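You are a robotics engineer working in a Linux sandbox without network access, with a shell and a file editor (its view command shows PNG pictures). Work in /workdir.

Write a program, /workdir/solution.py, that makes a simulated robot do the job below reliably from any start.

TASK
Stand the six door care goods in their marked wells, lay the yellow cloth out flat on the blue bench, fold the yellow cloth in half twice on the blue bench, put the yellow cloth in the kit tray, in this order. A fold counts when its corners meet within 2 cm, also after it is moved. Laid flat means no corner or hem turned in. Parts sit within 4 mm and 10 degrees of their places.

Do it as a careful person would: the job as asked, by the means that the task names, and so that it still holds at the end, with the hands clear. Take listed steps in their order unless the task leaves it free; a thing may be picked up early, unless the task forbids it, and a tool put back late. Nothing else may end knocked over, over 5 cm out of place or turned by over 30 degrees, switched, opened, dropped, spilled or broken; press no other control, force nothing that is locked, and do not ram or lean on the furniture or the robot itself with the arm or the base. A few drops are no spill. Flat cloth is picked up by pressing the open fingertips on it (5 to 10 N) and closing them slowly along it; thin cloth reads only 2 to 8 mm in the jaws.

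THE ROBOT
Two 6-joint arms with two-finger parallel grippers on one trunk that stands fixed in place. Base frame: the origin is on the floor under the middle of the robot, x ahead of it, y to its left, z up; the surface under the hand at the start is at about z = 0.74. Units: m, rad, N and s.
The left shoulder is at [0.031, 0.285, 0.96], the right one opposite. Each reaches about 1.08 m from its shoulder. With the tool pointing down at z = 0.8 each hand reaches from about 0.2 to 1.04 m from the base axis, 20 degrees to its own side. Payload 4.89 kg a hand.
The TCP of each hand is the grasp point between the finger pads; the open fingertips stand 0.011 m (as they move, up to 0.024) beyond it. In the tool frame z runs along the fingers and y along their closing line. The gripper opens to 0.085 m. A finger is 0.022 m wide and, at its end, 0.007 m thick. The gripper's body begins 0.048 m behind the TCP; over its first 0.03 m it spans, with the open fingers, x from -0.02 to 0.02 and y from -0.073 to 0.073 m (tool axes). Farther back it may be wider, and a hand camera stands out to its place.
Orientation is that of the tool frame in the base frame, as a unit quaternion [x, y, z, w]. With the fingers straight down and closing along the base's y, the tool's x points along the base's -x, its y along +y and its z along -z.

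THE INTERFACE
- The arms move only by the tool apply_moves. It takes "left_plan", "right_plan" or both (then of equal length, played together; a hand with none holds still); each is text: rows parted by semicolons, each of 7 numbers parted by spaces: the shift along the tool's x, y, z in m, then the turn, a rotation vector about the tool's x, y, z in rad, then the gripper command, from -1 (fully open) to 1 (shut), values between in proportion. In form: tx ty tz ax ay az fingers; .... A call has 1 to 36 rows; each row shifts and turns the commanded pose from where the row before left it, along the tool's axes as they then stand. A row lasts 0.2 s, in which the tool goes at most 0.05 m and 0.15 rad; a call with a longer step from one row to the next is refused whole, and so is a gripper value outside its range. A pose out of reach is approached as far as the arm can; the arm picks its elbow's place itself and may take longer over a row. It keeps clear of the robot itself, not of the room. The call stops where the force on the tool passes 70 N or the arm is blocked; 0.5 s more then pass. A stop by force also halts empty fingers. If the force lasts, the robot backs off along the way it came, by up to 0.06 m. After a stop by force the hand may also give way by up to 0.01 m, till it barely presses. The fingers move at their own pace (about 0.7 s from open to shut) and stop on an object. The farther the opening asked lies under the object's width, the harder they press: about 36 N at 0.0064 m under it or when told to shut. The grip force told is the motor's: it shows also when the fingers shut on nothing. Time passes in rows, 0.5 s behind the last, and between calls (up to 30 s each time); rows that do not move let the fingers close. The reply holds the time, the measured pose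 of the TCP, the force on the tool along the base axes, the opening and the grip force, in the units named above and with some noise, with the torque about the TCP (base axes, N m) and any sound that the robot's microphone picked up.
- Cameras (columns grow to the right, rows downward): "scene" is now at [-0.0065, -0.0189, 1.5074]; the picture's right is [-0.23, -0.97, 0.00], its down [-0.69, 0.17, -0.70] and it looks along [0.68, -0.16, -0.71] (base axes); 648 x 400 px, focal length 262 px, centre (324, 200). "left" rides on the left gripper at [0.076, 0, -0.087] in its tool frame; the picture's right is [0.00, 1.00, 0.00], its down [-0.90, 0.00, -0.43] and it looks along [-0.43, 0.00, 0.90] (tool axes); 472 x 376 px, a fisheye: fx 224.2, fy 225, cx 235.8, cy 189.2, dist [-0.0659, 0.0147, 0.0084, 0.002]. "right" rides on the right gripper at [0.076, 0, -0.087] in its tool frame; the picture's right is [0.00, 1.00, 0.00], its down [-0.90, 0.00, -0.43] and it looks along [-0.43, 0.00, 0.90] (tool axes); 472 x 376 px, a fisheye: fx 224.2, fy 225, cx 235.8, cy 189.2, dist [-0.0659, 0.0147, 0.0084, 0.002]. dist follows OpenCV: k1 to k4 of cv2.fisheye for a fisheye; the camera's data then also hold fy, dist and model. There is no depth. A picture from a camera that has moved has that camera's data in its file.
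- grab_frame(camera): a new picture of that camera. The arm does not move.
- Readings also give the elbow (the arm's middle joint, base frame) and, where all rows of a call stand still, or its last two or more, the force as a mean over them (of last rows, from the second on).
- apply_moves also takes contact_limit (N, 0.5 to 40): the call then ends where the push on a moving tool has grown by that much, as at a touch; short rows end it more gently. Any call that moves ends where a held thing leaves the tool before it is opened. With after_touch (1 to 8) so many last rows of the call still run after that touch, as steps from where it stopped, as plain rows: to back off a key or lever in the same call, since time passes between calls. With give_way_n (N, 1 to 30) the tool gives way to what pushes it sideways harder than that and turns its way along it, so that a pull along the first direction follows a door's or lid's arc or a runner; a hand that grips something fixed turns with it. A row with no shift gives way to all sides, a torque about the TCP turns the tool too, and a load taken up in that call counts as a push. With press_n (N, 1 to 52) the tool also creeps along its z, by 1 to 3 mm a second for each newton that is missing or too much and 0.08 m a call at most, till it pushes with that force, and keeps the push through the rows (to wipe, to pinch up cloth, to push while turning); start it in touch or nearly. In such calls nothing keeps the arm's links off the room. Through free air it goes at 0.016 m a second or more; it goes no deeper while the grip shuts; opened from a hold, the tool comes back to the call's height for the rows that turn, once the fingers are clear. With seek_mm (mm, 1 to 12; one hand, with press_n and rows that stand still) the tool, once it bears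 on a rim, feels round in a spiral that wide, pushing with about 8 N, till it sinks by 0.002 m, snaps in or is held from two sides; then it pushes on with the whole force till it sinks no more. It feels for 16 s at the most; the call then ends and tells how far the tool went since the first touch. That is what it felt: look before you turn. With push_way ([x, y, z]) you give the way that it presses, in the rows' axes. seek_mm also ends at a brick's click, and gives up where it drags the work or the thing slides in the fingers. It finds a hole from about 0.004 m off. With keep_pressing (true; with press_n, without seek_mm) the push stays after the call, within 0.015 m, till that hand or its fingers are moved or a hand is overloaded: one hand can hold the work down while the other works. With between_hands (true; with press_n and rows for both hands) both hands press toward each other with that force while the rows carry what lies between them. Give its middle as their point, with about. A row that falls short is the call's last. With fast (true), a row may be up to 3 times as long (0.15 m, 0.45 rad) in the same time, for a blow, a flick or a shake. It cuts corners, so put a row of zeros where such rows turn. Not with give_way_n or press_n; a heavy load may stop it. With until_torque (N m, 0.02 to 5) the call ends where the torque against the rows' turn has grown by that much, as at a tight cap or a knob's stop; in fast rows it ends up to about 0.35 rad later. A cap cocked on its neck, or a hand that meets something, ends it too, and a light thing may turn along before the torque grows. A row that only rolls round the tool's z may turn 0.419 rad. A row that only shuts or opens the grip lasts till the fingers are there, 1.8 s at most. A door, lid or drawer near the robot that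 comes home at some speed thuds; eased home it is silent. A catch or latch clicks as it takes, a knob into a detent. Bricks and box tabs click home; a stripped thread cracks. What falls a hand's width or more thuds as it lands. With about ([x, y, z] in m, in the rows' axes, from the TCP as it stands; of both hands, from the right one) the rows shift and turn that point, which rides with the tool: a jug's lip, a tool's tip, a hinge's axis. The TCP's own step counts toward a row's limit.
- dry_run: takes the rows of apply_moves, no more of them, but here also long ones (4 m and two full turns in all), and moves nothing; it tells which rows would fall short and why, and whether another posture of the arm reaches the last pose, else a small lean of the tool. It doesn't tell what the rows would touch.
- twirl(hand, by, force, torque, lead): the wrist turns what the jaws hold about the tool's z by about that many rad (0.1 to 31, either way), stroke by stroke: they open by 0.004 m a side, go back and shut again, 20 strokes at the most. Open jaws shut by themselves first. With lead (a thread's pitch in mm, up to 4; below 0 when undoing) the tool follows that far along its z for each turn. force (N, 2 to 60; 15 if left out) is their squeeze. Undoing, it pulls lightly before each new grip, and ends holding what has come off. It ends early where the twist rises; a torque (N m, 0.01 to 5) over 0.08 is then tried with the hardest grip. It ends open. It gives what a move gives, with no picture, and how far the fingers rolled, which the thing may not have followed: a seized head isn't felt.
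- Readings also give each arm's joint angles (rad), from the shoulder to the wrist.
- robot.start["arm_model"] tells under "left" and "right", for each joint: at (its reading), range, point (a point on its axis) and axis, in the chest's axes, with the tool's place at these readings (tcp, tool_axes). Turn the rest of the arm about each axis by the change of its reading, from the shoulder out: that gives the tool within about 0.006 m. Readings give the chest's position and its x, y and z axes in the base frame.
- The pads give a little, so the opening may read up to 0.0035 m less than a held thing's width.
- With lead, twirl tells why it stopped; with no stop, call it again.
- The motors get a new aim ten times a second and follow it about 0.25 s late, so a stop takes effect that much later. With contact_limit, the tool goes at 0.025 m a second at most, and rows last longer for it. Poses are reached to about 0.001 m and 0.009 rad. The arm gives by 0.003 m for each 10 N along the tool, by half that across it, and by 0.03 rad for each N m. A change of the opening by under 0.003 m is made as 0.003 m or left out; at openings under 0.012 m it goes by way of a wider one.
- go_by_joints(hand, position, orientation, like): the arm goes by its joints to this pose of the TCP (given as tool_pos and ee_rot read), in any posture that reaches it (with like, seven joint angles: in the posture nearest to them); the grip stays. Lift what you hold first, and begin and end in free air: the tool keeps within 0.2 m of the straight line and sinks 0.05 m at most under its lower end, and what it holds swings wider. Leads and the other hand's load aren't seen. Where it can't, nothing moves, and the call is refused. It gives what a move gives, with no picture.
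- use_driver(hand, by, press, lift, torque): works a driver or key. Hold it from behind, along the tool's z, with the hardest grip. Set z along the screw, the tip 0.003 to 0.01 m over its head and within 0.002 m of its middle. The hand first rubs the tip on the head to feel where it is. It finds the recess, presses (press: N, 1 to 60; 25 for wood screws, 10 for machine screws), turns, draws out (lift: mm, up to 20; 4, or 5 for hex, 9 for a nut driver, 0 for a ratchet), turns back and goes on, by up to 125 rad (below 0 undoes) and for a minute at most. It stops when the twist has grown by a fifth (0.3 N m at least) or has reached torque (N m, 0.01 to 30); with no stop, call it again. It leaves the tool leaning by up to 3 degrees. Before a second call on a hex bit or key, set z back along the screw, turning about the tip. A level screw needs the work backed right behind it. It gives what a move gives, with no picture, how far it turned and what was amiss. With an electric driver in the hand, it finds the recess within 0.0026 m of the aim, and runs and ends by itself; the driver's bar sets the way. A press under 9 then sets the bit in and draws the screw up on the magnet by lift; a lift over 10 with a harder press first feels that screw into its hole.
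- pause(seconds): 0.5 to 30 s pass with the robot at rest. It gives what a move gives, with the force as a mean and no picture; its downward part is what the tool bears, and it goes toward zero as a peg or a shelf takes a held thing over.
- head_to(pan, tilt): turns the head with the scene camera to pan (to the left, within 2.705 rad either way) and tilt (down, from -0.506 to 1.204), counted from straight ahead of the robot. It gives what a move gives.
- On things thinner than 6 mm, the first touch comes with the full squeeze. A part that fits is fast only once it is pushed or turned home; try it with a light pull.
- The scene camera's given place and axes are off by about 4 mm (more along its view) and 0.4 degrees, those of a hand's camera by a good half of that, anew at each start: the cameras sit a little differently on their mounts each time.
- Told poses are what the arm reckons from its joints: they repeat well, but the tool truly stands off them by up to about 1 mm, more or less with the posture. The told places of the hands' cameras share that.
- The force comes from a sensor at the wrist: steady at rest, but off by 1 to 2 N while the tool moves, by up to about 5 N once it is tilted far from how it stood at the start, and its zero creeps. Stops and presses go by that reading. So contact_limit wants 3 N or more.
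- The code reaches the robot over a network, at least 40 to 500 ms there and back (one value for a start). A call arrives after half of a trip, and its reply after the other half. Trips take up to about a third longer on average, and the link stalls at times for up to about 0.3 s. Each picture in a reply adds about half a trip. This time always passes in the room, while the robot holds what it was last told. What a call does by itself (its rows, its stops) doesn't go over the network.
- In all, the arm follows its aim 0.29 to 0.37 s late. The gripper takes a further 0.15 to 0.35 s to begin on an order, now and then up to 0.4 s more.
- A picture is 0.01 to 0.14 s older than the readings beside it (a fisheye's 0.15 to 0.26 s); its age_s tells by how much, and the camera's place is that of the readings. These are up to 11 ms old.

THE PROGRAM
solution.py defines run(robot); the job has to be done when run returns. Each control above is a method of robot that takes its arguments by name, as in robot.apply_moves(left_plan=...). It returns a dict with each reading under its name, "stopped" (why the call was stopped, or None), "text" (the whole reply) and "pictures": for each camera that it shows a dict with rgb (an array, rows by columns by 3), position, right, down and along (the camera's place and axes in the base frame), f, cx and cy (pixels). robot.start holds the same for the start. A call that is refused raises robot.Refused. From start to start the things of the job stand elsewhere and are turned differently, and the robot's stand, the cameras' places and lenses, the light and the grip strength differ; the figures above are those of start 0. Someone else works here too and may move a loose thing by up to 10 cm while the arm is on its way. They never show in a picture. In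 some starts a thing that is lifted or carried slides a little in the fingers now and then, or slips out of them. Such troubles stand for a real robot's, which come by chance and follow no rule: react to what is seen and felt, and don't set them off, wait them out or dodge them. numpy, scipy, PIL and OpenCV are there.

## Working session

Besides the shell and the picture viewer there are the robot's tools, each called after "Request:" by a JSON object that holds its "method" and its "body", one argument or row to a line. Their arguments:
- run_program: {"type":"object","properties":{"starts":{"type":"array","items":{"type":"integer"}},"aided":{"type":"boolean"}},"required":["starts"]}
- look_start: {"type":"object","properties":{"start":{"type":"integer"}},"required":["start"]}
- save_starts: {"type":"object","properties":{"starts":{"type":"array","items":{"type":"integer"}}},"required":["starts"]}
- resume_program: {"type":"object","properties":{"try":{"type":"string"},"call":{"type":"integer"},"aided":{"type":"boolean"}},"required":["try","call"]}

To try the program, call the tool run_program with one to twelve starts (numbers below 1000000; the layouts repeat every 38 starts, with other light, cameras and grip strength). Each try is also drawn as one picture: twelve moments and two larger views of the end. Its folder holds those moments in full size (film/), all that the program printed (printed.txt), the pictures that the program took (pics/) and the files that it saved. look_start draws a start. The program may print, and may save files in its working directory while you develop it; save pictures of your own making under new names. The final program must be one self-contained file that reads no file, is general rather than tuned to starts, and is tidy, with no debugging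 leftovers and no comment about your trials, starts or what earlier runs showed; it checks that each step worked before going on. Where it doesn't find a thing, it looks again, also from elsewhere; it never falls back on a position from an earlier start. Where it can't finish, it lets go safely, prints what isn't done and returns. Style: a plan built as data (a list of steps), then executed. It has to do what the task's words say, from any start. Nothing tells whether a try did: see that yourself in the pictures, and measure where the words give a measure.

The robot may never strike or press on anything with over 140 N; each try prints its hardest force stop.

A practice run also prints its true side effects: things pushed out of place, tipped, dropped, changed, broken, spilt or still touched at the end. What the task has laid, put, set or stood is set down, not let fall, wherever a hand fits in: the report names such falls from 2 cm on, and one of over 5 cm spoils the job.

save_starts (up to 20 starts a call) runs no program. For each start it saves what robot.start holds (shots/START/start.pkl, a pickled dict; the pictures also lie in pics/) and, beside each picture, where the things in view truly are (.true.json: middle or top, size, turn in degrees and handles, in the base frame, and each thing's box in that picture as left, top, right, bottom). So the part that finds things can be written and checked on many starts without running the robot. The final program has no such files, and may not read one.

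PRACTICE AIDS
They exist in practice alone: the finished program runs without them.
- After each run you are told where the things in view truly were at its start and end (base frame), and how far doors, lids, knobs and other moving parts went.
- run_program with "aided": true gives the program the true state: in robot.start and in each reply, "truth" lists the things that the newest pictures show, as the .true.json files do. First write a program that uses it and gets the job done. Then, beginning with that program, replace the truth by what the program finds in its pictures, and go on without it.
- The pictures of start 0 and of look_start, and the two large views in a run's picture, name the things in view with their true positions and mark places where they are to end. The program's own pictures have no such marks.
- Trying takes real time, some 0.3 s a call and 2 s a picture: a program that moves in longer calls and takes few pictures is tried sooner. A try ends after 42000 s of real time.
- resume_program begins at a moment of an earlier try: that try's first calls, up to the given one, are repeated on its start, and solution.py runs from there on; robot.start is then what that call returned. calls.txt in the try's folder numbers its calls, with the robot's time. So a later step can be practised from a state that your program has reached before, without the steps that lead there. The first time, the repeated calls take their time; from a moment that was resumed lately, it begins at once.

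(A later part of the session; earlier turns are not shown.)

```bash
cd /workdir; ls; ls src dev; wc -l src/* dev/*.py
```

```text
dev
pics
runs
shots
solution.py
src
start0
summ.py
dev:
core0.py
crop.py
d_cloth_014.py
d_cloth_017.py
d_cloth_018.py
d_cloth_019.py
debug.py
drag.py
exp1.py
exp10.py
exp11.py
exp12.py
exp13.py
exp14.py
exp15.py
exp16.py
exp17.py
exp2.py
exp3.py
exp4.py
exp5.py
exp6.py
exp7.py
exp8.py
exp9.py
fake.py
keys.py
kin.py
ld.py
lib1.py
mont.py
rep.py
strip.py
t_col.py
t_edge.py
t_heap.py
t_out.py
vis.py

src:
a_view.py
b_rig.py
c_find.py
d_cloth.py
    82 src/a_view.py
   105 src/b_rig.py
   126 src/c_find.py
   330 src/d_cloth.py
   104 dev/core0.py
    12 dev/crop.py
   261 dev/d_cloth_014.py
   343 dev/d_cloth_017.py
   325 dev/d_cloth_018.py
   352 dev/d_cloth_019.py
    61 dev/debug.py
    21 dev/drag.py
    35 dev/exp1.py
    40 dev/exp10.py
    16 dev/exp11.py
    16 dev/exp12.py
    42 dev/exp13.py
    36 dev/exp14.py
    40 dev/exp15.py
    41 dev/exp16.py
    93 dev/exp17.py
    52 dev/exp2.py
   101 dev/exp3.py
    32 dev/exp4.py
    41 dev/exp5.py
    29 dev/exp6.py
    21 dev/exp7.py
    24 dev/exp8.py
    12 dev/exp9.py
    56 dev/fake.py
     1 dev/keys.py
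    29 dev/kin.py
     9 dev/ld.py
    68 dev/lib1.py
    18 dev/mont.py
    16 dev/rep.py
    20 dev/strip.py
    15 dev/t_col.py
     8 dev/t_edge.py
    24 dev/t_heap.py
    10 dev/t_out.py
    21 dev/vis.py
  3088 total
```

```bash
cd /workdir; cat src/a_view.py; cat src/b_rig.py
```

```text
"""Packs the door care kit: six goods into their wells, then the cloth, spread, folded twice and laid in the tray."""
from dataclasses import dataclass

import cv2
import numpy as np
from scipy import ndimage, optimize
from scipy.spatial.transform import Rotation as Rot

HANDS = ("left", "right")
SIDE = {"left": 1, "right": -1}
X, Y, Z = np.eye(3)
OPEN = 0.085
BENCH = 0.74
BENCH_COLOUR = np.array([115.0, 135.0, 170.0])


class Trouble(Exception):
    """A step did not do what it should."""


def unit(v):
    return np.asarray(v, float) / np.linalg.norm(v)


def at(xy, z=0.0):
    return np.array([xy[0], xy[1], z], float)


def across(v):
    """The level direction a quarter turn to the left of v."""
    return np.array([-v[1], v[0]])


def heading(angle):
    return np.array([np.cos(angle), np.sin(angle)])


class View:
    """A picture with its camera's geometry, its colours balanced on the blue bench."""

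    def __init__(self, pic, mount=np.zeros(6)):
        self.rgb = np.ascontiguousarray(pic["rgb"][..., :3]).astype(np.float32)
        self.told = np.array(pic["position"], float), np.array([pic["right"], pic["down"], pic["along"]], float)
        self.origin, self.axes = self.mounted(mount)
        self.focal = np.array([pic["f"], pic.get("fy", pic["f"])], float)
        self.centre = np.array([pic["cx"], pic["cy"]], float)
        self.dist = None if pic.get("dist") is None else np.array(pic["dist"], float)
        bench = self.sample(grid(0.62, 1.06, -0.62, 0.46, BENCH, 0.005)).reshape(-1, 3)
        bench = bench[(bench[:, 2] > 1.08 * bench[:, 0]) & (bench[:, 2] > 60)]
        if len(bench) > 50:
            usual = np.median(bench, 0)
            self.rgb *= np.float32(BENCH_COLOUR / usual if usual[2] < 235 else 0.75)

    def mounted(self, mount):
        """The camera's place and axes where it sits off its told ones by this shift and turn."""
        origin, axes = self.told
        return origin + mount[:3] @ axes, Rot.from_rotvec(mount[3:]).as_matrix() @ axes

    def pixels(self, points):
        q = (np.asarray(points, float) - self.origin) @ self.axes.T
        if self.dist is None:
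            return self.centre + self.focal * q[..., :2] / np.maximum(q[..., 2:], 1e-6)
        r = np.linalg.norm(q[..., :2], axis=-1, keepdims=True) + 1e-12
        angle = np.arctan2(r, q[..., 2:])
        return self.centre + self.focal * q[..., :2] / r * angle * np.polyval([*self.dist[::-1], 1], angle ** 2)

    def shows(self, points):
        """Which points lie in the picture, clear of its round border and of the gripper."""
        u, v = np.moveaxis(self.pixels(points) - self.centre, -1, 0)
        return (v > 12 - self.centre[1]) & (np.hypot(u, v) < 215) & (v < np.where(abs(u) < 60, 110, 25))

    def sample(self, points, image=None):
        """The picture's colours at an array of points (two or more leading axes)."""
        uv = self.pixels(points).astype(np.float32)
        flat = uv.reshape(len(uv), -1, 2)
        found = cv2.remap(self.rgb if image is None else image, flat[..., 0], flat[..., 1], cv2.INTER_LINEAR)
        return found.reshape(uv.shape[:-1] + found.shape[2:])


def grid(x0, x1, y0, y1, z, step):
    gx, gy = np.meshgrid(np.arange(x0, x1, step), np.arange(y0, y1, step), indexing="ij")
    return np.stack([gx, gy, np.full_like(gx, z)], -1)


def upright(yaw=0.0):
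    """Fingers straight down; at yaw 0 they close along y and the camera is on the robot's side."""
    return Rot.from_euler("z", yaw).as_matrix() @ np.diag([-1.0, 1.0, -1.0])


def attitude(R):
    """An orientation as tilt about x and y and yaw; between two of these the wrist never passes its stop."""
    axis = np.cross(-Z, R[:, 2])
    tilt = axis / np.sinc(np.arctan2(np.linalg.norm(axis), -R[2, 2]) / np.pi)
    camera = Rot.from_rotvec(-tilt).apply(R[:, 0])
    return np.array([*tilt[:2], np.arctan2(-camera[1], -camera[0])])


def orientation(tilt_x, tilt_y, yaw):
    return Rot.from_rotvec([tilt_x, tilt_y, 0]).as_matrix() @ upright(yaw)


def tip_reach(gap):
    """How far the fingertips stand beyond the TCP at this opening."""
    return 0.011 + 0.013 * (1 - (gap / OPEN) ** 2.2)


def spare_reach(hand, p, R):
    """How much farther the arm could stretch in this pose."""
    wrist = np.asarray(p, float) - 0.242 * R[:, 2] - [0.06, 0.42 * SIDE[hand], 0.96]
    pan = np.arctan2(wrist[1], wrist[0]) + SIDE[hand] * np.arcsin(min(1.0, 0.134 / np.hypot(*wrist[:2])))
    normal = at(across(heading(pan)))
    wrist = wrist - 0.1 * unit(np.cross(R[:, 2], normal))
    return 0.8165 - np.linalg.norm(wrist - normal * (wrist @ normal))


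class Rig:
    """Moves the hands through poses given in the base frame."""

    def __init__(self, robot):
        self.robot = robot
        self.now = robot.start
        self.aim = {h: self.pose(h) for h in HANDS}
        self.gap = {h: OPEN for h in HANDS}

    def pose(self, hand):
        return np.array(self.now[hand + "_tool_pos"], float), Rot.from_quat(self.now[hand + "_ee_rot"]).as_matrix()

    def width(self, hand):
        return self.now[hand + "_grip_width"]

    def look(self, camera):
        self.robot.pause(seconds=0.5)
        return View(self.robot.grab_frame(camera=camera)["pictures"][camera])

    def move(self, ways, speed=0.22, rows=1, **options):
        """ways: for each hand its stations (position, orientation, opening); None keeps a value."""
        last = {h: (*self.aim[h], self.gap[h]) for h in ways}
        tracks = {h: [] for h in ways}
        for leg in zip(*ways.values()):
            goals = {h: [old if new is None else new for old, new in zip(last[h], (*station, None, None, None))]
                     for h, station in zip(ways, leg)}
            turns = {h: attitude(goals[h][1]) - attitude(last[h][1]) for h in ways}
            count = int(np.ceil(max([rows] + [(np.hypot(*turn[:2]) + abs(turn[2])) / 0.145 for turn in turns.values()]
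                                    + [np.linalg.norm(goals[h][0] - last[h][0]) / (0.2 * speed) for h in ways]) - 1e-6))
            for h in ways:
                (p0, R0, g0), (p1, R1, g1) = last[h], goals[h]
                tracks[h] += [(p0 + (p1 - p0) * s, orientation(*attitude(R0) + turns[h] * s), g0 + (g1 - g0) * s)
                              for s in np.arange(1, count + 1) / count]
                last[h] = (np.array(p1, float), R1, g1)
        total = len(next(iter(tracks.values())))
        for first in range(0, total, 35):
            part = {h: track[first:first + 35] for h, track in tracks.items()}
            if not self.play({h: track + track[-1:] * (not options) for h, track in part.items()}, options):
                return False
        return True

    def play(self, tracks, options):
        """Runs one call. False where it ended at a touch that was asked for; any other stop is trouble."""
        plans = {}
        for h, track in tracks.items():
            (p0, R0), rows = self.aim[h], []
            for p, R, gap in track:
                row = [*(R0.T @ (p - p0)), *Rot.from_matrix(R0.T @ R).as_rotvec(), np.clip(1 - 2 * gap / OPEN, -1, 1)]
                rows.append(" ".join(f"{v:.6f}" for v in row))
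                p0, R0 = p, R
            plans[h + "_plan"] = ";".join(rows)
        try:
            self.now = self.robot.apply_moves(**plans, **options)
        except self.robot.Refused as refusal:
            raise Trouble(f"a move was refused: {refusal}")
        for h, track in tracks.items():
            self.aim[h], self.gap[h] = self.pose(h), track[-1][2]
        stopped, off = self.now["stopped"], max(np.linalg.norm(self.aim[h][0] - tracks[h][-1][0]) for h in tracks)
        if stopped and "contact_limit" in options:
            return False
        if stopped or (off > 0.015 and "press_n" not in options):
            raise Trouble(stopped or "a hand fell short of its aim")
        return True

    def hold_still(self, hands, rows, gap=None, **options):
        self.move({h: [(None, None, gap)] for h in hands}, rows=rows, **options)

    def set_gap(self, hands, gap):
        try:
            self.move({h: [(None, None, gap), ()] for h in hands})
        except Trouble:
            self.move({h: [(None, None, gap), ()] for h in hands})
```

```bash
cd /workdir; cat src/c_find.py
```

```text
@dataclass(frozen=True)
class Good:
    name: str
    colour: str
    radius: float
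    height: float
    body: float         # the height of its part with the full radius
    cap: float = 0.0    # the radius of the cap or label on its top


GOODS = [Good(colour + " wax stick", colour, 0.009, 0.055, 0.055) for colour in ("white", "beige", "red", "brown")] + [
    Good("door oil bottle", "orange", 0.015, 0.081, 0.051, 0.009), Good("green wax tin", "green", 0.02, 0.035, 0.035, 0.0175)]
COLOURS = {"white": (175, 175, 176), "beige": (165, 135, 92), "red": (135, 55, 50), "brown": (75, 54, 48),
           "orange": (160, 92, 38), "green": (42, 72, 64), "blue": (110, 128, 161), "black": (48, 48, 50), "yellow": (200, 175, 55)}
BLOCK = BENCH + 0.022
TRAY_FLOOR = BENCH + 0.006
WELLS = np.array([(0.105, y) for y in (0.095, 0.064, 0.033, 0.002, -0.035, -0.082)])


def colour_gaps(rgb):
    """How far each colour is from each of the named ones; lightness counts little."""
    logs = np.log(rgb + 8)[..., None, :] - np.log(np.float32([*COLOURS.values()]) + 8)
    light = logs.mean(-1, keepdims=True)
    return np.linalg.norm(logs - 0.88 * light, axis=-1)


def is_coloured(rgb, name):
    return colour_gaps(rgb).argmin(-1) == list(COLOURS).index(name)


def ring(angles):
    return np.stack([np.cos(angles), np.sin(angles), np.zeros_like(angles)], -1)


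def standing_outline(good, feet, eye):
    """Points on the edges that a good shows to the eye when it stands at these feet, and their outward directions."""
    toward = (eye - feet)[:, None, :]
    facing = np.arctan2(toward[..., 1], toward[..., 0])
    graze = np.arccos(np.minimum(1, good.radius / (np.hypot(toward[..., 0], toward[..., 1]) + 1e-9)))
    spread, rise = np.linspace(-1, 1, 7), np.linspace(0.15, 0.85, 5) * good.body
    parts = [(facing + graze * spread, good.radius, 0 * spread), (facing + graze + 0 * rise, good.radius, rise),
             (facing - graze + 0 * rise, good.radius, rise),
             (facing + np.pi + (np.pi - graze) * spread, good.radius, good.body + 0 * spread)]
    if good.cap:
        around = np.arange(12) * np.pi / 6
        parts.append((facing + around, good.cap, good.height + 0 * around))
    points = [feet[:, None] + ring(angles) * radius + Z * heights[:, None] for angles, radius, heights in parts]
    return np.concatenate(points, 1), ring(np.concatenate([part[0] for part in parts], 1))


def likeness(view, good, points, outward):
    """From 0 to 1 for each row of outline points: how clear an edge runs there, with the good's colour inside it alone."""
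    inner, outer = (view.sample(points + depth * outward) for depth in (-0.002, 0.002))
    edge = np.minimum(np.linalg.norm(np.log(inner + 8) - np.log(outer + 8), axis=-1) / 0.25, 1).mean(1)
    within, beyond = (is_coloured(view.sample(points[:, :24] + depth * outward[:, :24]), good.colour).mean(1) for depth in (-0.003, 0.005))
    return edge ** 2 * np.minimum(within / (0.3 if good.cap else 0.7), 1) * (1 - 0.7 * beyond)


def best_shift(view, points, outward):
    """The level shift that lays a round outline on the edges next to it."""
    depths = np.linspace(-0.0022, 0.0022, 23)
    profiles = np.sqrt(view.sample(points[:, None] + depths[:, None] * outward[:, None]))
    slopes = np.linalg.norm(np.gradient(profiles, axis=1), axis=-1) + 1e-6
    offsets = slopes ** 4 @ depths / np.sum(slopes ** 4, 1)
    weights = strength = np.minimum(slopes.max(1) / np.median(slopes.max(1)), 1)
    for _ in range(6):
        shift = np.linalg.lstsq((outward + Z) * weights[:, None], offsets * weights, rcond=None)[0]
        weights = strength / np.hypot(1, ((outward + Z) @ shift - offsets) / 0.0003)
    return at(shift)


def find_standing(view, good, feet):
    """The likeliest of these feet for the good, made exact, and its likeness."""
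    middles = feet + good.body / 2 * Z
    zone = cv2.dilate(np.uint8(is_coloured(view.rgb, good.colour)), np.ones((41, 41) if good.cap else (3, 3)))
    feet = feet[view.shows(middles) & (view.sample(middles[:, None], zone)[:, 0] > 0)]
    if not len(feet):
        return None, 0
    foot = feet[np.argmax(likeness(view, good, *standing_outline(good, feet, view.origin)))]
    for _ in range(4):
        (points,), (outward,) = standing_outline(good, foot[None], view.origin)
        first = 24 * (good.cap > 0.8 * good.radius)
        foot = foot + best_shift(view, points[first:], outward[first:])
    return foot, likeness(view, good, *standing_outline(good, foot[None], view.origin))[0]


def find_tray(view):
    """The tray's middle and its turn."""
    plane = grid(0.61, 1.07, -0.66, 0.15, BLOCK + 0.004, 0.002)
    r, g, b = np.moveaxis(view.sample(plane), -1, 0)
    labels, count = ndimage.label(ndimage.binary_opening(ndimage.binary_closing((r > 1.1 * g) & (r > 1.3 * b) & (b > 0.45 * g), iterations=2), iterations=8))
    if count:
        wood = labels == 1 + np.argmax(np.bincount(labels.ravel())[1:])
        middle, sides, degrees = cv2.minAreaRect(np.float32(plane[wood][:, :2]))
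        if np.allclose(sorted(sides), (0.226, 0.27), atol=0.015):
            return np.array(middle), np.radians((degrees + 90 * (sides[0] < sides[1]) + 90) % 180 - 90)
    raise Trouble("the tray is not in view")


def find_well(view, good, guess):
    """The exact middle of the good's empty well near this place, or None."""
    outward, radius = ring(np.arange(32) * np.pi / 16), good.radius + 0.0006
    middles = grid(guess[0] - 0.012, guess[0] + 0.012, guess[1] - 0.012, guess[1] + 0.012, BLOCK, 0.001).reshape(-1, 1, 3)
    inner, outer = (np.log(view.sample(middles + (radius + depth) * outward).sum(-1) + 24) for depth in (-0.0012, 0.0012))
    scores = np.clip((outer - inner) / 0.2, -1, 1).mean(1)
    middle = middles[np.argmax(scores), 0]
    for _ in range(3):
        middle = middle + best_shift(view, middle + radius * outward, outward)
    if DEV: find_well.score = scores.max()
    return middle if scores.max() > 0.6 and view.shows(middle) else None


def fit_mount(sightings):
    """The shift and turn of a hand's camera with which its views agree best. A sighting is (view, name, point)."""
    def misses(mount):
        places = {}
        for view, name, point in sightings:
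            origin, axes = view.mounted(mount)
            ray = view.axes @ (point - view.origin) @ axes
            places.setdefault(name, []).append(origin + ray * (point[2] - origin[2]) / ray[2])
        gaps = np.concatenate([(np.array(seen) - np.mean(seen, 0))[:, :2].ravel() for seen in places.values()])
        return np.concatenate([gaps / 0.0005, mount / np.repeat([0.003, 0.006], 3)])

    return optimize.least_squares(misses, np.zeros(6), loss="soft_l1", x_scale=0.001).x
```

```bash
cd /workdir; cat src/d_cloth.py
```

```text
CLOTH_SIDE = 0.292
LANE = -0.09
FRONT = 0.59
SIDEWAYS = 1.15


class Outline:
    """The cloth's silhouette on a level plane."""
    STEP = 0.001

    def __init__(self, view, z, window=(0.53, 1.09, -0.66, 0.40)):
        points = grid(*window, z, self.STEP)
        r, g, b = np.moveaxis(cv2.GaussianBlur(view.sample(points), (0, 0), 1.0), -1, 0)
        core = ndimage.binary_opening((2 * g - r - b > 0.17 * g + 4) & (r > 1.25 * b), iterations=2)
        labels, count = ndimage.label(ndimage.binary_closing(core, iterations=4))
        if not count:
            raise Trouble("the cloth is not in view")
        core = labels == 1 + np.argmax(np.bincount(labels.ravel())[1:])
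        inner, outer = ndimage.binary_erosion(core, iterations=3), ~ndimage.binary_dilation(core, iterations=8)
        tint = (r + g) / 2 - b
        halfway = sum(tint[tuple(ndimage.distance_transform_edt(~zone, return_distances=False, return_indices=True))]
                      for zone in (inner, outer)) / 2
        mask = ndimage.binary_fill_holes(ndimage.binary_dilation(inner, iterations=8, mask=tint > halfway))
        self.inside = points[mask][:, :2]
        if len(self.inside) < 300:
            raise Trouble("the cloth is not in view")
        self.area = len(self.inside) * self.STEP ** 2 / CLOTH_SIDE ** 2
        self.middle = self.inside.mean(0)
        rim = max(cv2.findContours(mask.astype(np.uint8), cv2.RETR_EXTERNAL, cv2.CHAIN_APPROX_NONE)[0], key=len)[:, 0]
        self.rim = points[rim[:, 1], rim[:, 0], :2]
        self.fit_sides()

    def fit_sides(self):
        """Corners run near left, far left, far right, near right; side k goes from corner k to the next."""
        self.tips = np.array([self.rim[np.argmax(self.rim @ way)] for way in ((-1, 1), (1, 1), (1, -1), (-1, -1))])
        lines, self.waves = [], []
        for k in range(4):
            a, b = self.tips[k], self.tips[(k + 1) % 4]
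            along = (self.rim - a) @ (b - a) / max((b - a) @ (b - a), 1e-9)
            out = across(unit(b - a + 1e-9))
            edge = self.rim[(abs(along - 0.5) < 0.42) & ((self.rim - self.middle) @ out > 0)]
            edge = edge if len(edge) > 5 else np.array([a, b])
            line = cv2.fitLine(np.float32(edge * 1000), cv2.DIST_HUBER, 2, 0.01, 0.01).ravel().astype(float)
            normal = across(line[:2])
            lines.append((normal, normal @ line[2:] / 1000))
            self.waves.append(np.abs(edge @ normal - lines[-1][1]).max())
        self.corners = np.array([np.linalg.lstsq([lines[k - 1][0], lines[k][0]], [lines[k - 1][1], lines[k][1]], rcond=None)[0]
                                 for k in range(4)])
        self.lengths = np.linalg.norm(np.roll(self.corners, -1, 0) - self.corners, axis=1)
        self.blunt = np.array([np.linalg.norm(self.rim - c, axis=1).min() for c in self.corners])

    def lies_flat(self):
        return self.area > 0.985 and self.lengths.min() > CLOTH_SIDE - 0.008 and self.blunt.max() < 0.011

    def is_heap(self):
        return self.area < 0.42 or np.linalg.norm(self.tips[0] - self.tips[3]) < 0.15

    def has_side_turned_in(self):
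        return self.lengths[[0, 2]].min() > CLOTH_SIDE - 0.025 and self.lengths[[1, 3]].max() < CLOTH_SIDE - 0.015

    def near_corners(self):
        """Left and right. A flat cloth's are placed by its whole square, a sharp one by its sides, a ragged one by its tip."""
        if self.lies_flat():
            a, b, c, d = self.corners
            half = unit(a + b - c - d + across(b + c - a - d)) * CLOTH_SIDE / 2
            return [self.corners.mean(0) + across(half) + s * half for s in (1, -1)]
        return [self.corners[k] if np.linalg.norm(self.corners[k] - self.tips[k]) < 0.006 else self.tips[k] for k in (0, 3)]

    def near_lobes(self):
        """The two tips of a heap's end that faces the robot, the left one first."""
        end = self.inside[self.inside[:, 0] < self.inside[:, 0].min() + 0.06].mean(0)
        way = unit(end - self.middle - 0.01 * X[:2])
        rim = self.rim[self.rim @ way > (self.rim @ way).max() - 0.05]
        return [rim[np.argmax(rim @ (way - s * across(way)))] for s in (1, -1)], way


def check_grip(rig, layers=1):
    if min(rig.width(h) for h in HANDS) < (0.0006 if layers == 1 else 0.0017):
        raise Trouble("a hand has missed the cloth or a layer of it")


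class Pair:
    """Both hands side by side. xy is the middle between the fingertips, span runs from there to the left ones.

    height counts from the bench, lean points the fingers ahead, splay leans each wrist away from the other,
    turn swings the whole pair to the left, and alike puts both cameras on the left instead of outside.
    """

    def __init__(self, rig, left, right, **state):
        self.rig = rig
        span = (np.asarray(left) - right) / 2
        self.state = dict(xy=np.asarray(left) - span, span=span, height=0.13, lean=0.0, splay=(0.0, 0.0),
                          turn=0.0, alike=False, gap=0.0) | state

    @staticmethod
    def pose(hand, xy, span, height, lean, splay, turn, alike, gap):
        line = at(heading(np.clip(np.arctan2(span[1], span[0]), 1.15, np.pi - 1.15) + turn))
        out = SIDE[hand] * line
        tilt = Rot.from_rotvec(-lean * line) * Rot.from_rotvec(np.cross(Z, out) * splay[hand == "right"])
        camera = line if alike else out
        R = tilt.as_matrix() @ np.column_stack([camera, np.cross(camera, Z), -Z])
        tips = at(xy, BENCH + height) + SIDE[hand] * Rot.from_euler("z", turn).apply(at(span))
        return tips - R[:, 2] * tip_reach(gap), R, gap

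    def go(self, *stations, **options):
        ways = {h: [] for h in HANDS}
        for station in stations:
            self.state.update(station)
            for h in HANDS:
                ways[h].append(self.pose(h, **self.state))
        return self.rig.move(ways, **options)

    def follow(self, y, *stations, **options):
        """Stations given as (x, height, lean)."""
        self.go(*[dict(xy=(x, y), height=height, lean=lean) for x, height, lean in stations], **options)

    def set_gap(self, gap):
        self.rig.set_gap(HANDS, gap)
        self.state["gap"] = gap

    def squared(self, slack=0.001):
        """The span that the hands have now, turned along y."""
        left, right = (p + R[:, 2] * tip_reach(0) for p, R in (self.rig.pose(h) for h in HANDS))
        return Y[:2] * (np.linalg.norm((left - right)[:2]) / 2 - slack)

    def pinch(self):
        """Presses the open fingertips on the cloth and closes them slowly."""
        self.go(dict(height=0.05), dict(height=0.01))
        self.rig.hold_still(HANDS, 4, press_n=7)
        self.rig.hold_still(HANDS, 4, gap=0.0, press_n=7)
        self.state["gap"] = 0.0
        for hand in HANDS:
            if self.rig.now[hand + "_grasp_force"] < 12:
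                self.rig.set_gap([hand], self.rig.width(hand) + 0.004)
                self.rig.set_gap([hand], 0.0)
        check_grip(self.rig)

    def drag(self, left, right):
        """Presses the shut fingertips on the cloth and slides them to these places."""
        self.go(dict(gap=0.0), dict(height=0.03))
        self.go(dict(height=0.002), speed=0.1)
        self.rig.hold_still(HANDS, 3, press_n=4)
        self.rig.move({h: [(self.rig.aim[h][0] + at(goal - self.state["xy"] - SIDE[h] * self.state["span"]),)]
                       for h, goal in zip(HANDS, (left, right))}, speed=0.06, press_n=4)
        self.go(dict(xy=(left + right) / 2, span=(left - right) / 2, height=0.05))

    def scoop(self):
        """Lifts the hem that overhangs the bench with the lower fingers and shuts the jaws on it."""
        y, face = self.state["xy"][1], FRONT - 0.0025 - 0.011 * np.sin(max(self.state["splay"]))

        def lower_tip(back, height, gap=0.048):
            return dict(xy=(face - back + gap / 2 * np.cos(SIDEWAYS), y), height=height + gap / 2 * np.sin(SIDEWAYS),
                        gap=gap, lean=SIDEWAYS)

        self.go(dict(xy=(FRONT - 0.03, y), height=0.13, lean=0.5, gap=0.048), lower_tip(0.04, 0.05), lower_tip(0.04, -0.021))
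        for sweep in (0.0035, 0.007, 0.009):
            self.go(lower_tip(0.02, -0.021), lower_tip(0, -0.021), speed=0.1)
            self.go(lower_tip(0, -0.012), lower_tip(sweep, 0.004), speed=0.05)
            self.go(lower_tip(sweep, 0.004, 0.014), rows=6)
            self.set_gap(0.0)
            if max(self.rig.width(h) for h in HANDS) < 0.0065 or sweep > 0.008:
                break
            self.set_gap(0.048)

    def stretch(self):
        """Pulls the held edge taut."""
        self.go(dict(span=(CLOTH_SIDE / 2 + 0.04) * Y[:2]), contact_limit=3)
        check_grip(self.rig)
        span = self.squared(0.003)
        self.state.update(span=span, splay=(0, 0) if span[1] > 0.1 else (0.25, 0.25))

    def let_go(self, gap=0.012, distance=0.05):
        """Opens a little and draws the fingers off the cloth."""
        self.set_gap(max(gap, *(self.rig.width(h) + 0.008 for h in HANDS)))
        self.rig.move({h: [(self.rig.aim[h][0] - distance * self.rig.aim[h][1][:, 2],)] for h in HANDS}, speed=0.12)
        self.set_gap(0.04)
        self.rig.move({h: [(self.rig.aim[h][0] + 0.05 * Z,)] for h in HANDS})

    def part(self, xy):
        self.go(dict(xy=xy, height=0.18, span=0.14 * Y[:2], lean=0.0, splay=(0, 0), turn=0.0))


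def survey(rig, z=BENCH + 0.001, xy=(0.76, LANE), height=0.29):
    rig.move({"left": [(np.array([0.60, 0.18, 0.96]), upright(-np.pi / 2), 0.05)],
              "right": [(at(xy, BENCH + height), upright(np.pi / 2), OPEN)]})
    cloth = Outline(rig.look("right"), z)
    if DEV: show(cloth)
    return cloth


OVER_THE_EDGE = (0.565, 0.33, 0), (0.565, 0.20, 0), (0.70, 0.08, 0)


def pinch_and_draw(pair):
    """Pinches the cloth, pulls the pinches apart and draws the cloth over the bench's front edge."""
    pair.pinch()
    pair.go(dict(height=0.08), dict(xy=(0.68, LANE), height=0.33, span=pair.squared()), dict(turn=0.0))
    pair.stretch()
    pair.follow(LANE, *OVER_THE_EDGE, (0.87, 0.04, 0.15), (0.87, 0.02, 0.15), speed=0.2)
    pair.let_go(0.03)


def open_heap(rig, cloth, inset):
    """Takes a heap by its two nearest tips."""
    above = np.clip(cloth.middle + [-0.04, 0.04], (0.62, -0.3), (0.82, 0.0))
    tips, way = survey(rig, BENCH + 0.012, above, 0.24).near_lobes()
    spots = [tip - inset * unit(way - 0.5 * s * across(way)) for tip, s in zip(tips, (1, -1))]
    pair = Pair(rig, *spots, splay=(0.35, 0.35), gap=0.045)
    span = pair.state["span"]
    pair.go(dict(span=span + 0.07 * Y[:2]), dict(span=span))
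    pinch_and_draw(pair)


def draw_by_side(rig, cloth):
    """Takes the cloth by its right side, so that hems turned in at the sides come to lie near and far."""
    far, near = cloth.corners[2:]
    line = unit(near - far)
    spots = near - 0.022 * line - 0.028 * across(line), far + 0.022 * line - 0.028 * across(line)
    pair = Pair(rig, *spots, turn=np.pi / 2, alike=True, gap=0.045)
    pair.state["span"] = -across(pair.state["span"])
    pair.go(dict(xy=(0.72, LANE), height=0.2, turn=0.0), dict(xy=np.mean(spots, 0), height=0.13, turn=np.pi / 2))
    pinch_and_draw(pair)


def take_near_edge(rig, cloth, overhang, layers=1, alike=False):
    """Drags the near edge out over the bench's front edge and takes it there by its ends."""
    left, right = cloth.near_corners()
    half, line = np.linalg.norm(left - right) / 2, unit(left - right)
    inward, splay = -across(line) * (overhang + 0.016), 0.22 * (half < 0.105)
    pair = Pair(rig, left + inward - 0.018 * line, right + inward + 0.018 * line, splay=(splay, splay))
    y = np.clip(pair.state["xy"][1], lane(half) - 0.015, lane(half) + 0.015)
    pair.drag(*[np.array([FRONT + 0.014, y + s * (half - 0.018)]) for s in (1, -1)])
    if DEV: DEV("gdrag")
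    pair.state.update(span=(half - 0.015) * Y[:2], alike=alike)
    pair.scoop()
    pair.bite = pair.state["xy"][0] - FRONT + overhang - 0.002
    if DEV: print("BITE", pair.bite, pair.state["xy"][0]); DEV("gbit")
    check_grip(rig, layers)
    return pair


def lane(half):
    """Where a cloth of this half width is worked on."""
    return LANE + max(0, CLOTH_SIDE / 2 - half) / 2


def hang(pair, y):
    pair.follow(y, (0.60, 0.09, 0.9), (0.70, 0.33, 0.0))
    check_grip(pair.rig)


def draw_out(rig, cloth):
    """Hangs the cloth by its near corners and draws it back on to the bench over the front edge."""
    pair = take_near_edge(rig, cloth, 0.013)
    hang(pair, LANE)
    if pair.state["span"][1] < CLOTH_SIDE / 2 - 0.018:
        pair.stretch()
    pair.follow(LANE, *OVER_THE_EDGE, (0.855, 0.07, 0.0), (0.875, 0.03, 0.05), speed=0.18)
    check_grip(rig)
    pair.set_gap(max(0.016, *(rig.width(h) + 0.008 for h in HANDS)))
    pair.follow(LANE, (0.908, 0.018, 0.25), speed=0.08)
    pair.go(dict(gap=0.04, height=0.04), dict(xy=(0.86, LANE), height=0.12))


def fold_over(pair):
    """Draws the hanging cloth just on to the bench, then lays the held hem back on the other one."""
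    rig, span, hem = pair.rig, pair.state["span"][1], FRONT + 0.014
    y = lane(span + 0.015)
    hang(pair, y)
    pair.follow(y, *OVER_THE_EDGE, (hem + 0.2, 0.055, 0), speed=0.18)
    pair.follow(y, (hem + CLOTH_SIDE - pair.bite - 0.015, 0.05, 0), speed=0.1)
    pair.follow(y, (hem + 0.216, 0.10, 0.2), (hem + 0.146, 0.12, 0.45), (hem + 0.05, 0.06, 1.05), speed=0.12)
    check_grip(rig)
    below = []
    for hand, corner in zip(HANDS, (0, 3)):
        due = np.array([hem, y + SIDE[hand] * (span + 0.015)])
        tip = Outline(rig.look(hand), BENCH, (hem - 0.03, hem + 0.08, due[1] - 0.05, due[1] + 0.05)).tips[corner]
        if DEV: print("BELOW", tip, "due", due)
        below.append(due + np.clip(tip - due, -0.025, 0.025))
    goal = np.mean(below, 0) + pair.bite * X[:2]
    pair.go(dict(xy=goal + [0.015, 0], height=0.032, lean=1.1, span=unit(below[0] - below[1]) * span),
            dict(xy=goal, height=0.021), speed=0.08)
    pair.let_go()
    pair.part((0.6, LANE))


def first_fold(rig, cloth):
    fold_over(take_near_edge(rig, cloth, 0.017))


def turn_lengthwise(rig, cloth):
    """Lifts the once folded cloth by its paired corners and lays it down with a short side along the front edge."""
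    pair = take_near_edge(rig, cloth, 0.02, layers=2, alike=True)
    x, y = FRONT + pair.state["span"][1] + 0.02, LANE - 0.016
    pair.follow(pair.state["xy"][1], (0.60, 0.07, 0.9), (0.68, 0.18, 0.45), speed=0.18)
    pair.go(*[dict(xy=(x, y + 0.05 * k), turn=k * np.pi / 6) for k in (1, 2, 3)])
    check_grip(rig)
    pair.go(*[dict(xy=(x, y + back), height=height, lean=lean)
              for back, height, lean in ((0.15, 0.14, 0.45), (0.11, 0.115, 0.45), (0.05, 0.065, 0.5), (0, 0.018, 0.6))], speed=0.12)
    check_grip(rig)
    pair.let_go(0.014, 0.04)
    pair.go(dict(height=0.18, lean=0.3), dict(xy=(0.68, LANE), turn=0.0, lean=0.0))


def second_fold(rig, cloth):
    fold_over(take_near_edge(rig, cloth, 0.019, layers=2))


def stow(rig, cloth, bay):
    pair = take_near_edge(rig, cloth, 0.021, layers=4)
    y = pair.state["xy"][1]
    pair.go(dict(xy=(0.60, y), height=0.07, lean=0.9), dict(xy=(0.68, y), height=0.2, lean=0.6, splay=(0.38, 0.02)), speed=0.15)
    x, y = bay
    pair.follow(y, (x + 0.02, 0.2, 0.6), (x + 0.08, 0.18, 0.6), speed=0.15)
    pair.follow(y, (x + 0.08, 0.155, 0.6), (x + 0.04, 0.115, 0.6), (x - 0.024, 0.05, 0.6), (x - 0.054, 0.022, 0.6), speed=0.13)
    check_grip(rig)
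    pair.let_go(0.018, 0.06)
    pair.go(dict(xy=(0.66, -0.2), height=0.18, span=0.12 * Y[:2], lean=0.3, splay=(0.1, 0)))


def put_cloth_down(rig):
    """After a mishap: a cloth that hangs is drawn out on to the bench, one that lies is let go."""
    tips = [p + R[:, 2] * tip_reach(rig.gap[h]) for h in HANDS for p, R in [rig.pose(h)]]
    pair = Pair(rig, tips[0][:2], tips[1][:2], splay=(0.3, 0.3))
    if any(rig.gap[h] == 0 and rig.width(h) > 0.0006 and tip[2] > BENCH + 0.08 for h, tip in zip(HANDS, tips)):
        pair.go(dict(xy=(0.70, LANE), height=0.33, span=np.clip(pair.squared(), 0, 0.14)))
        pair.follow(LANE, *OVER_THE_EDGE, (0.87, 0.02, 0.15))
    pair.let_go(0.03)
```

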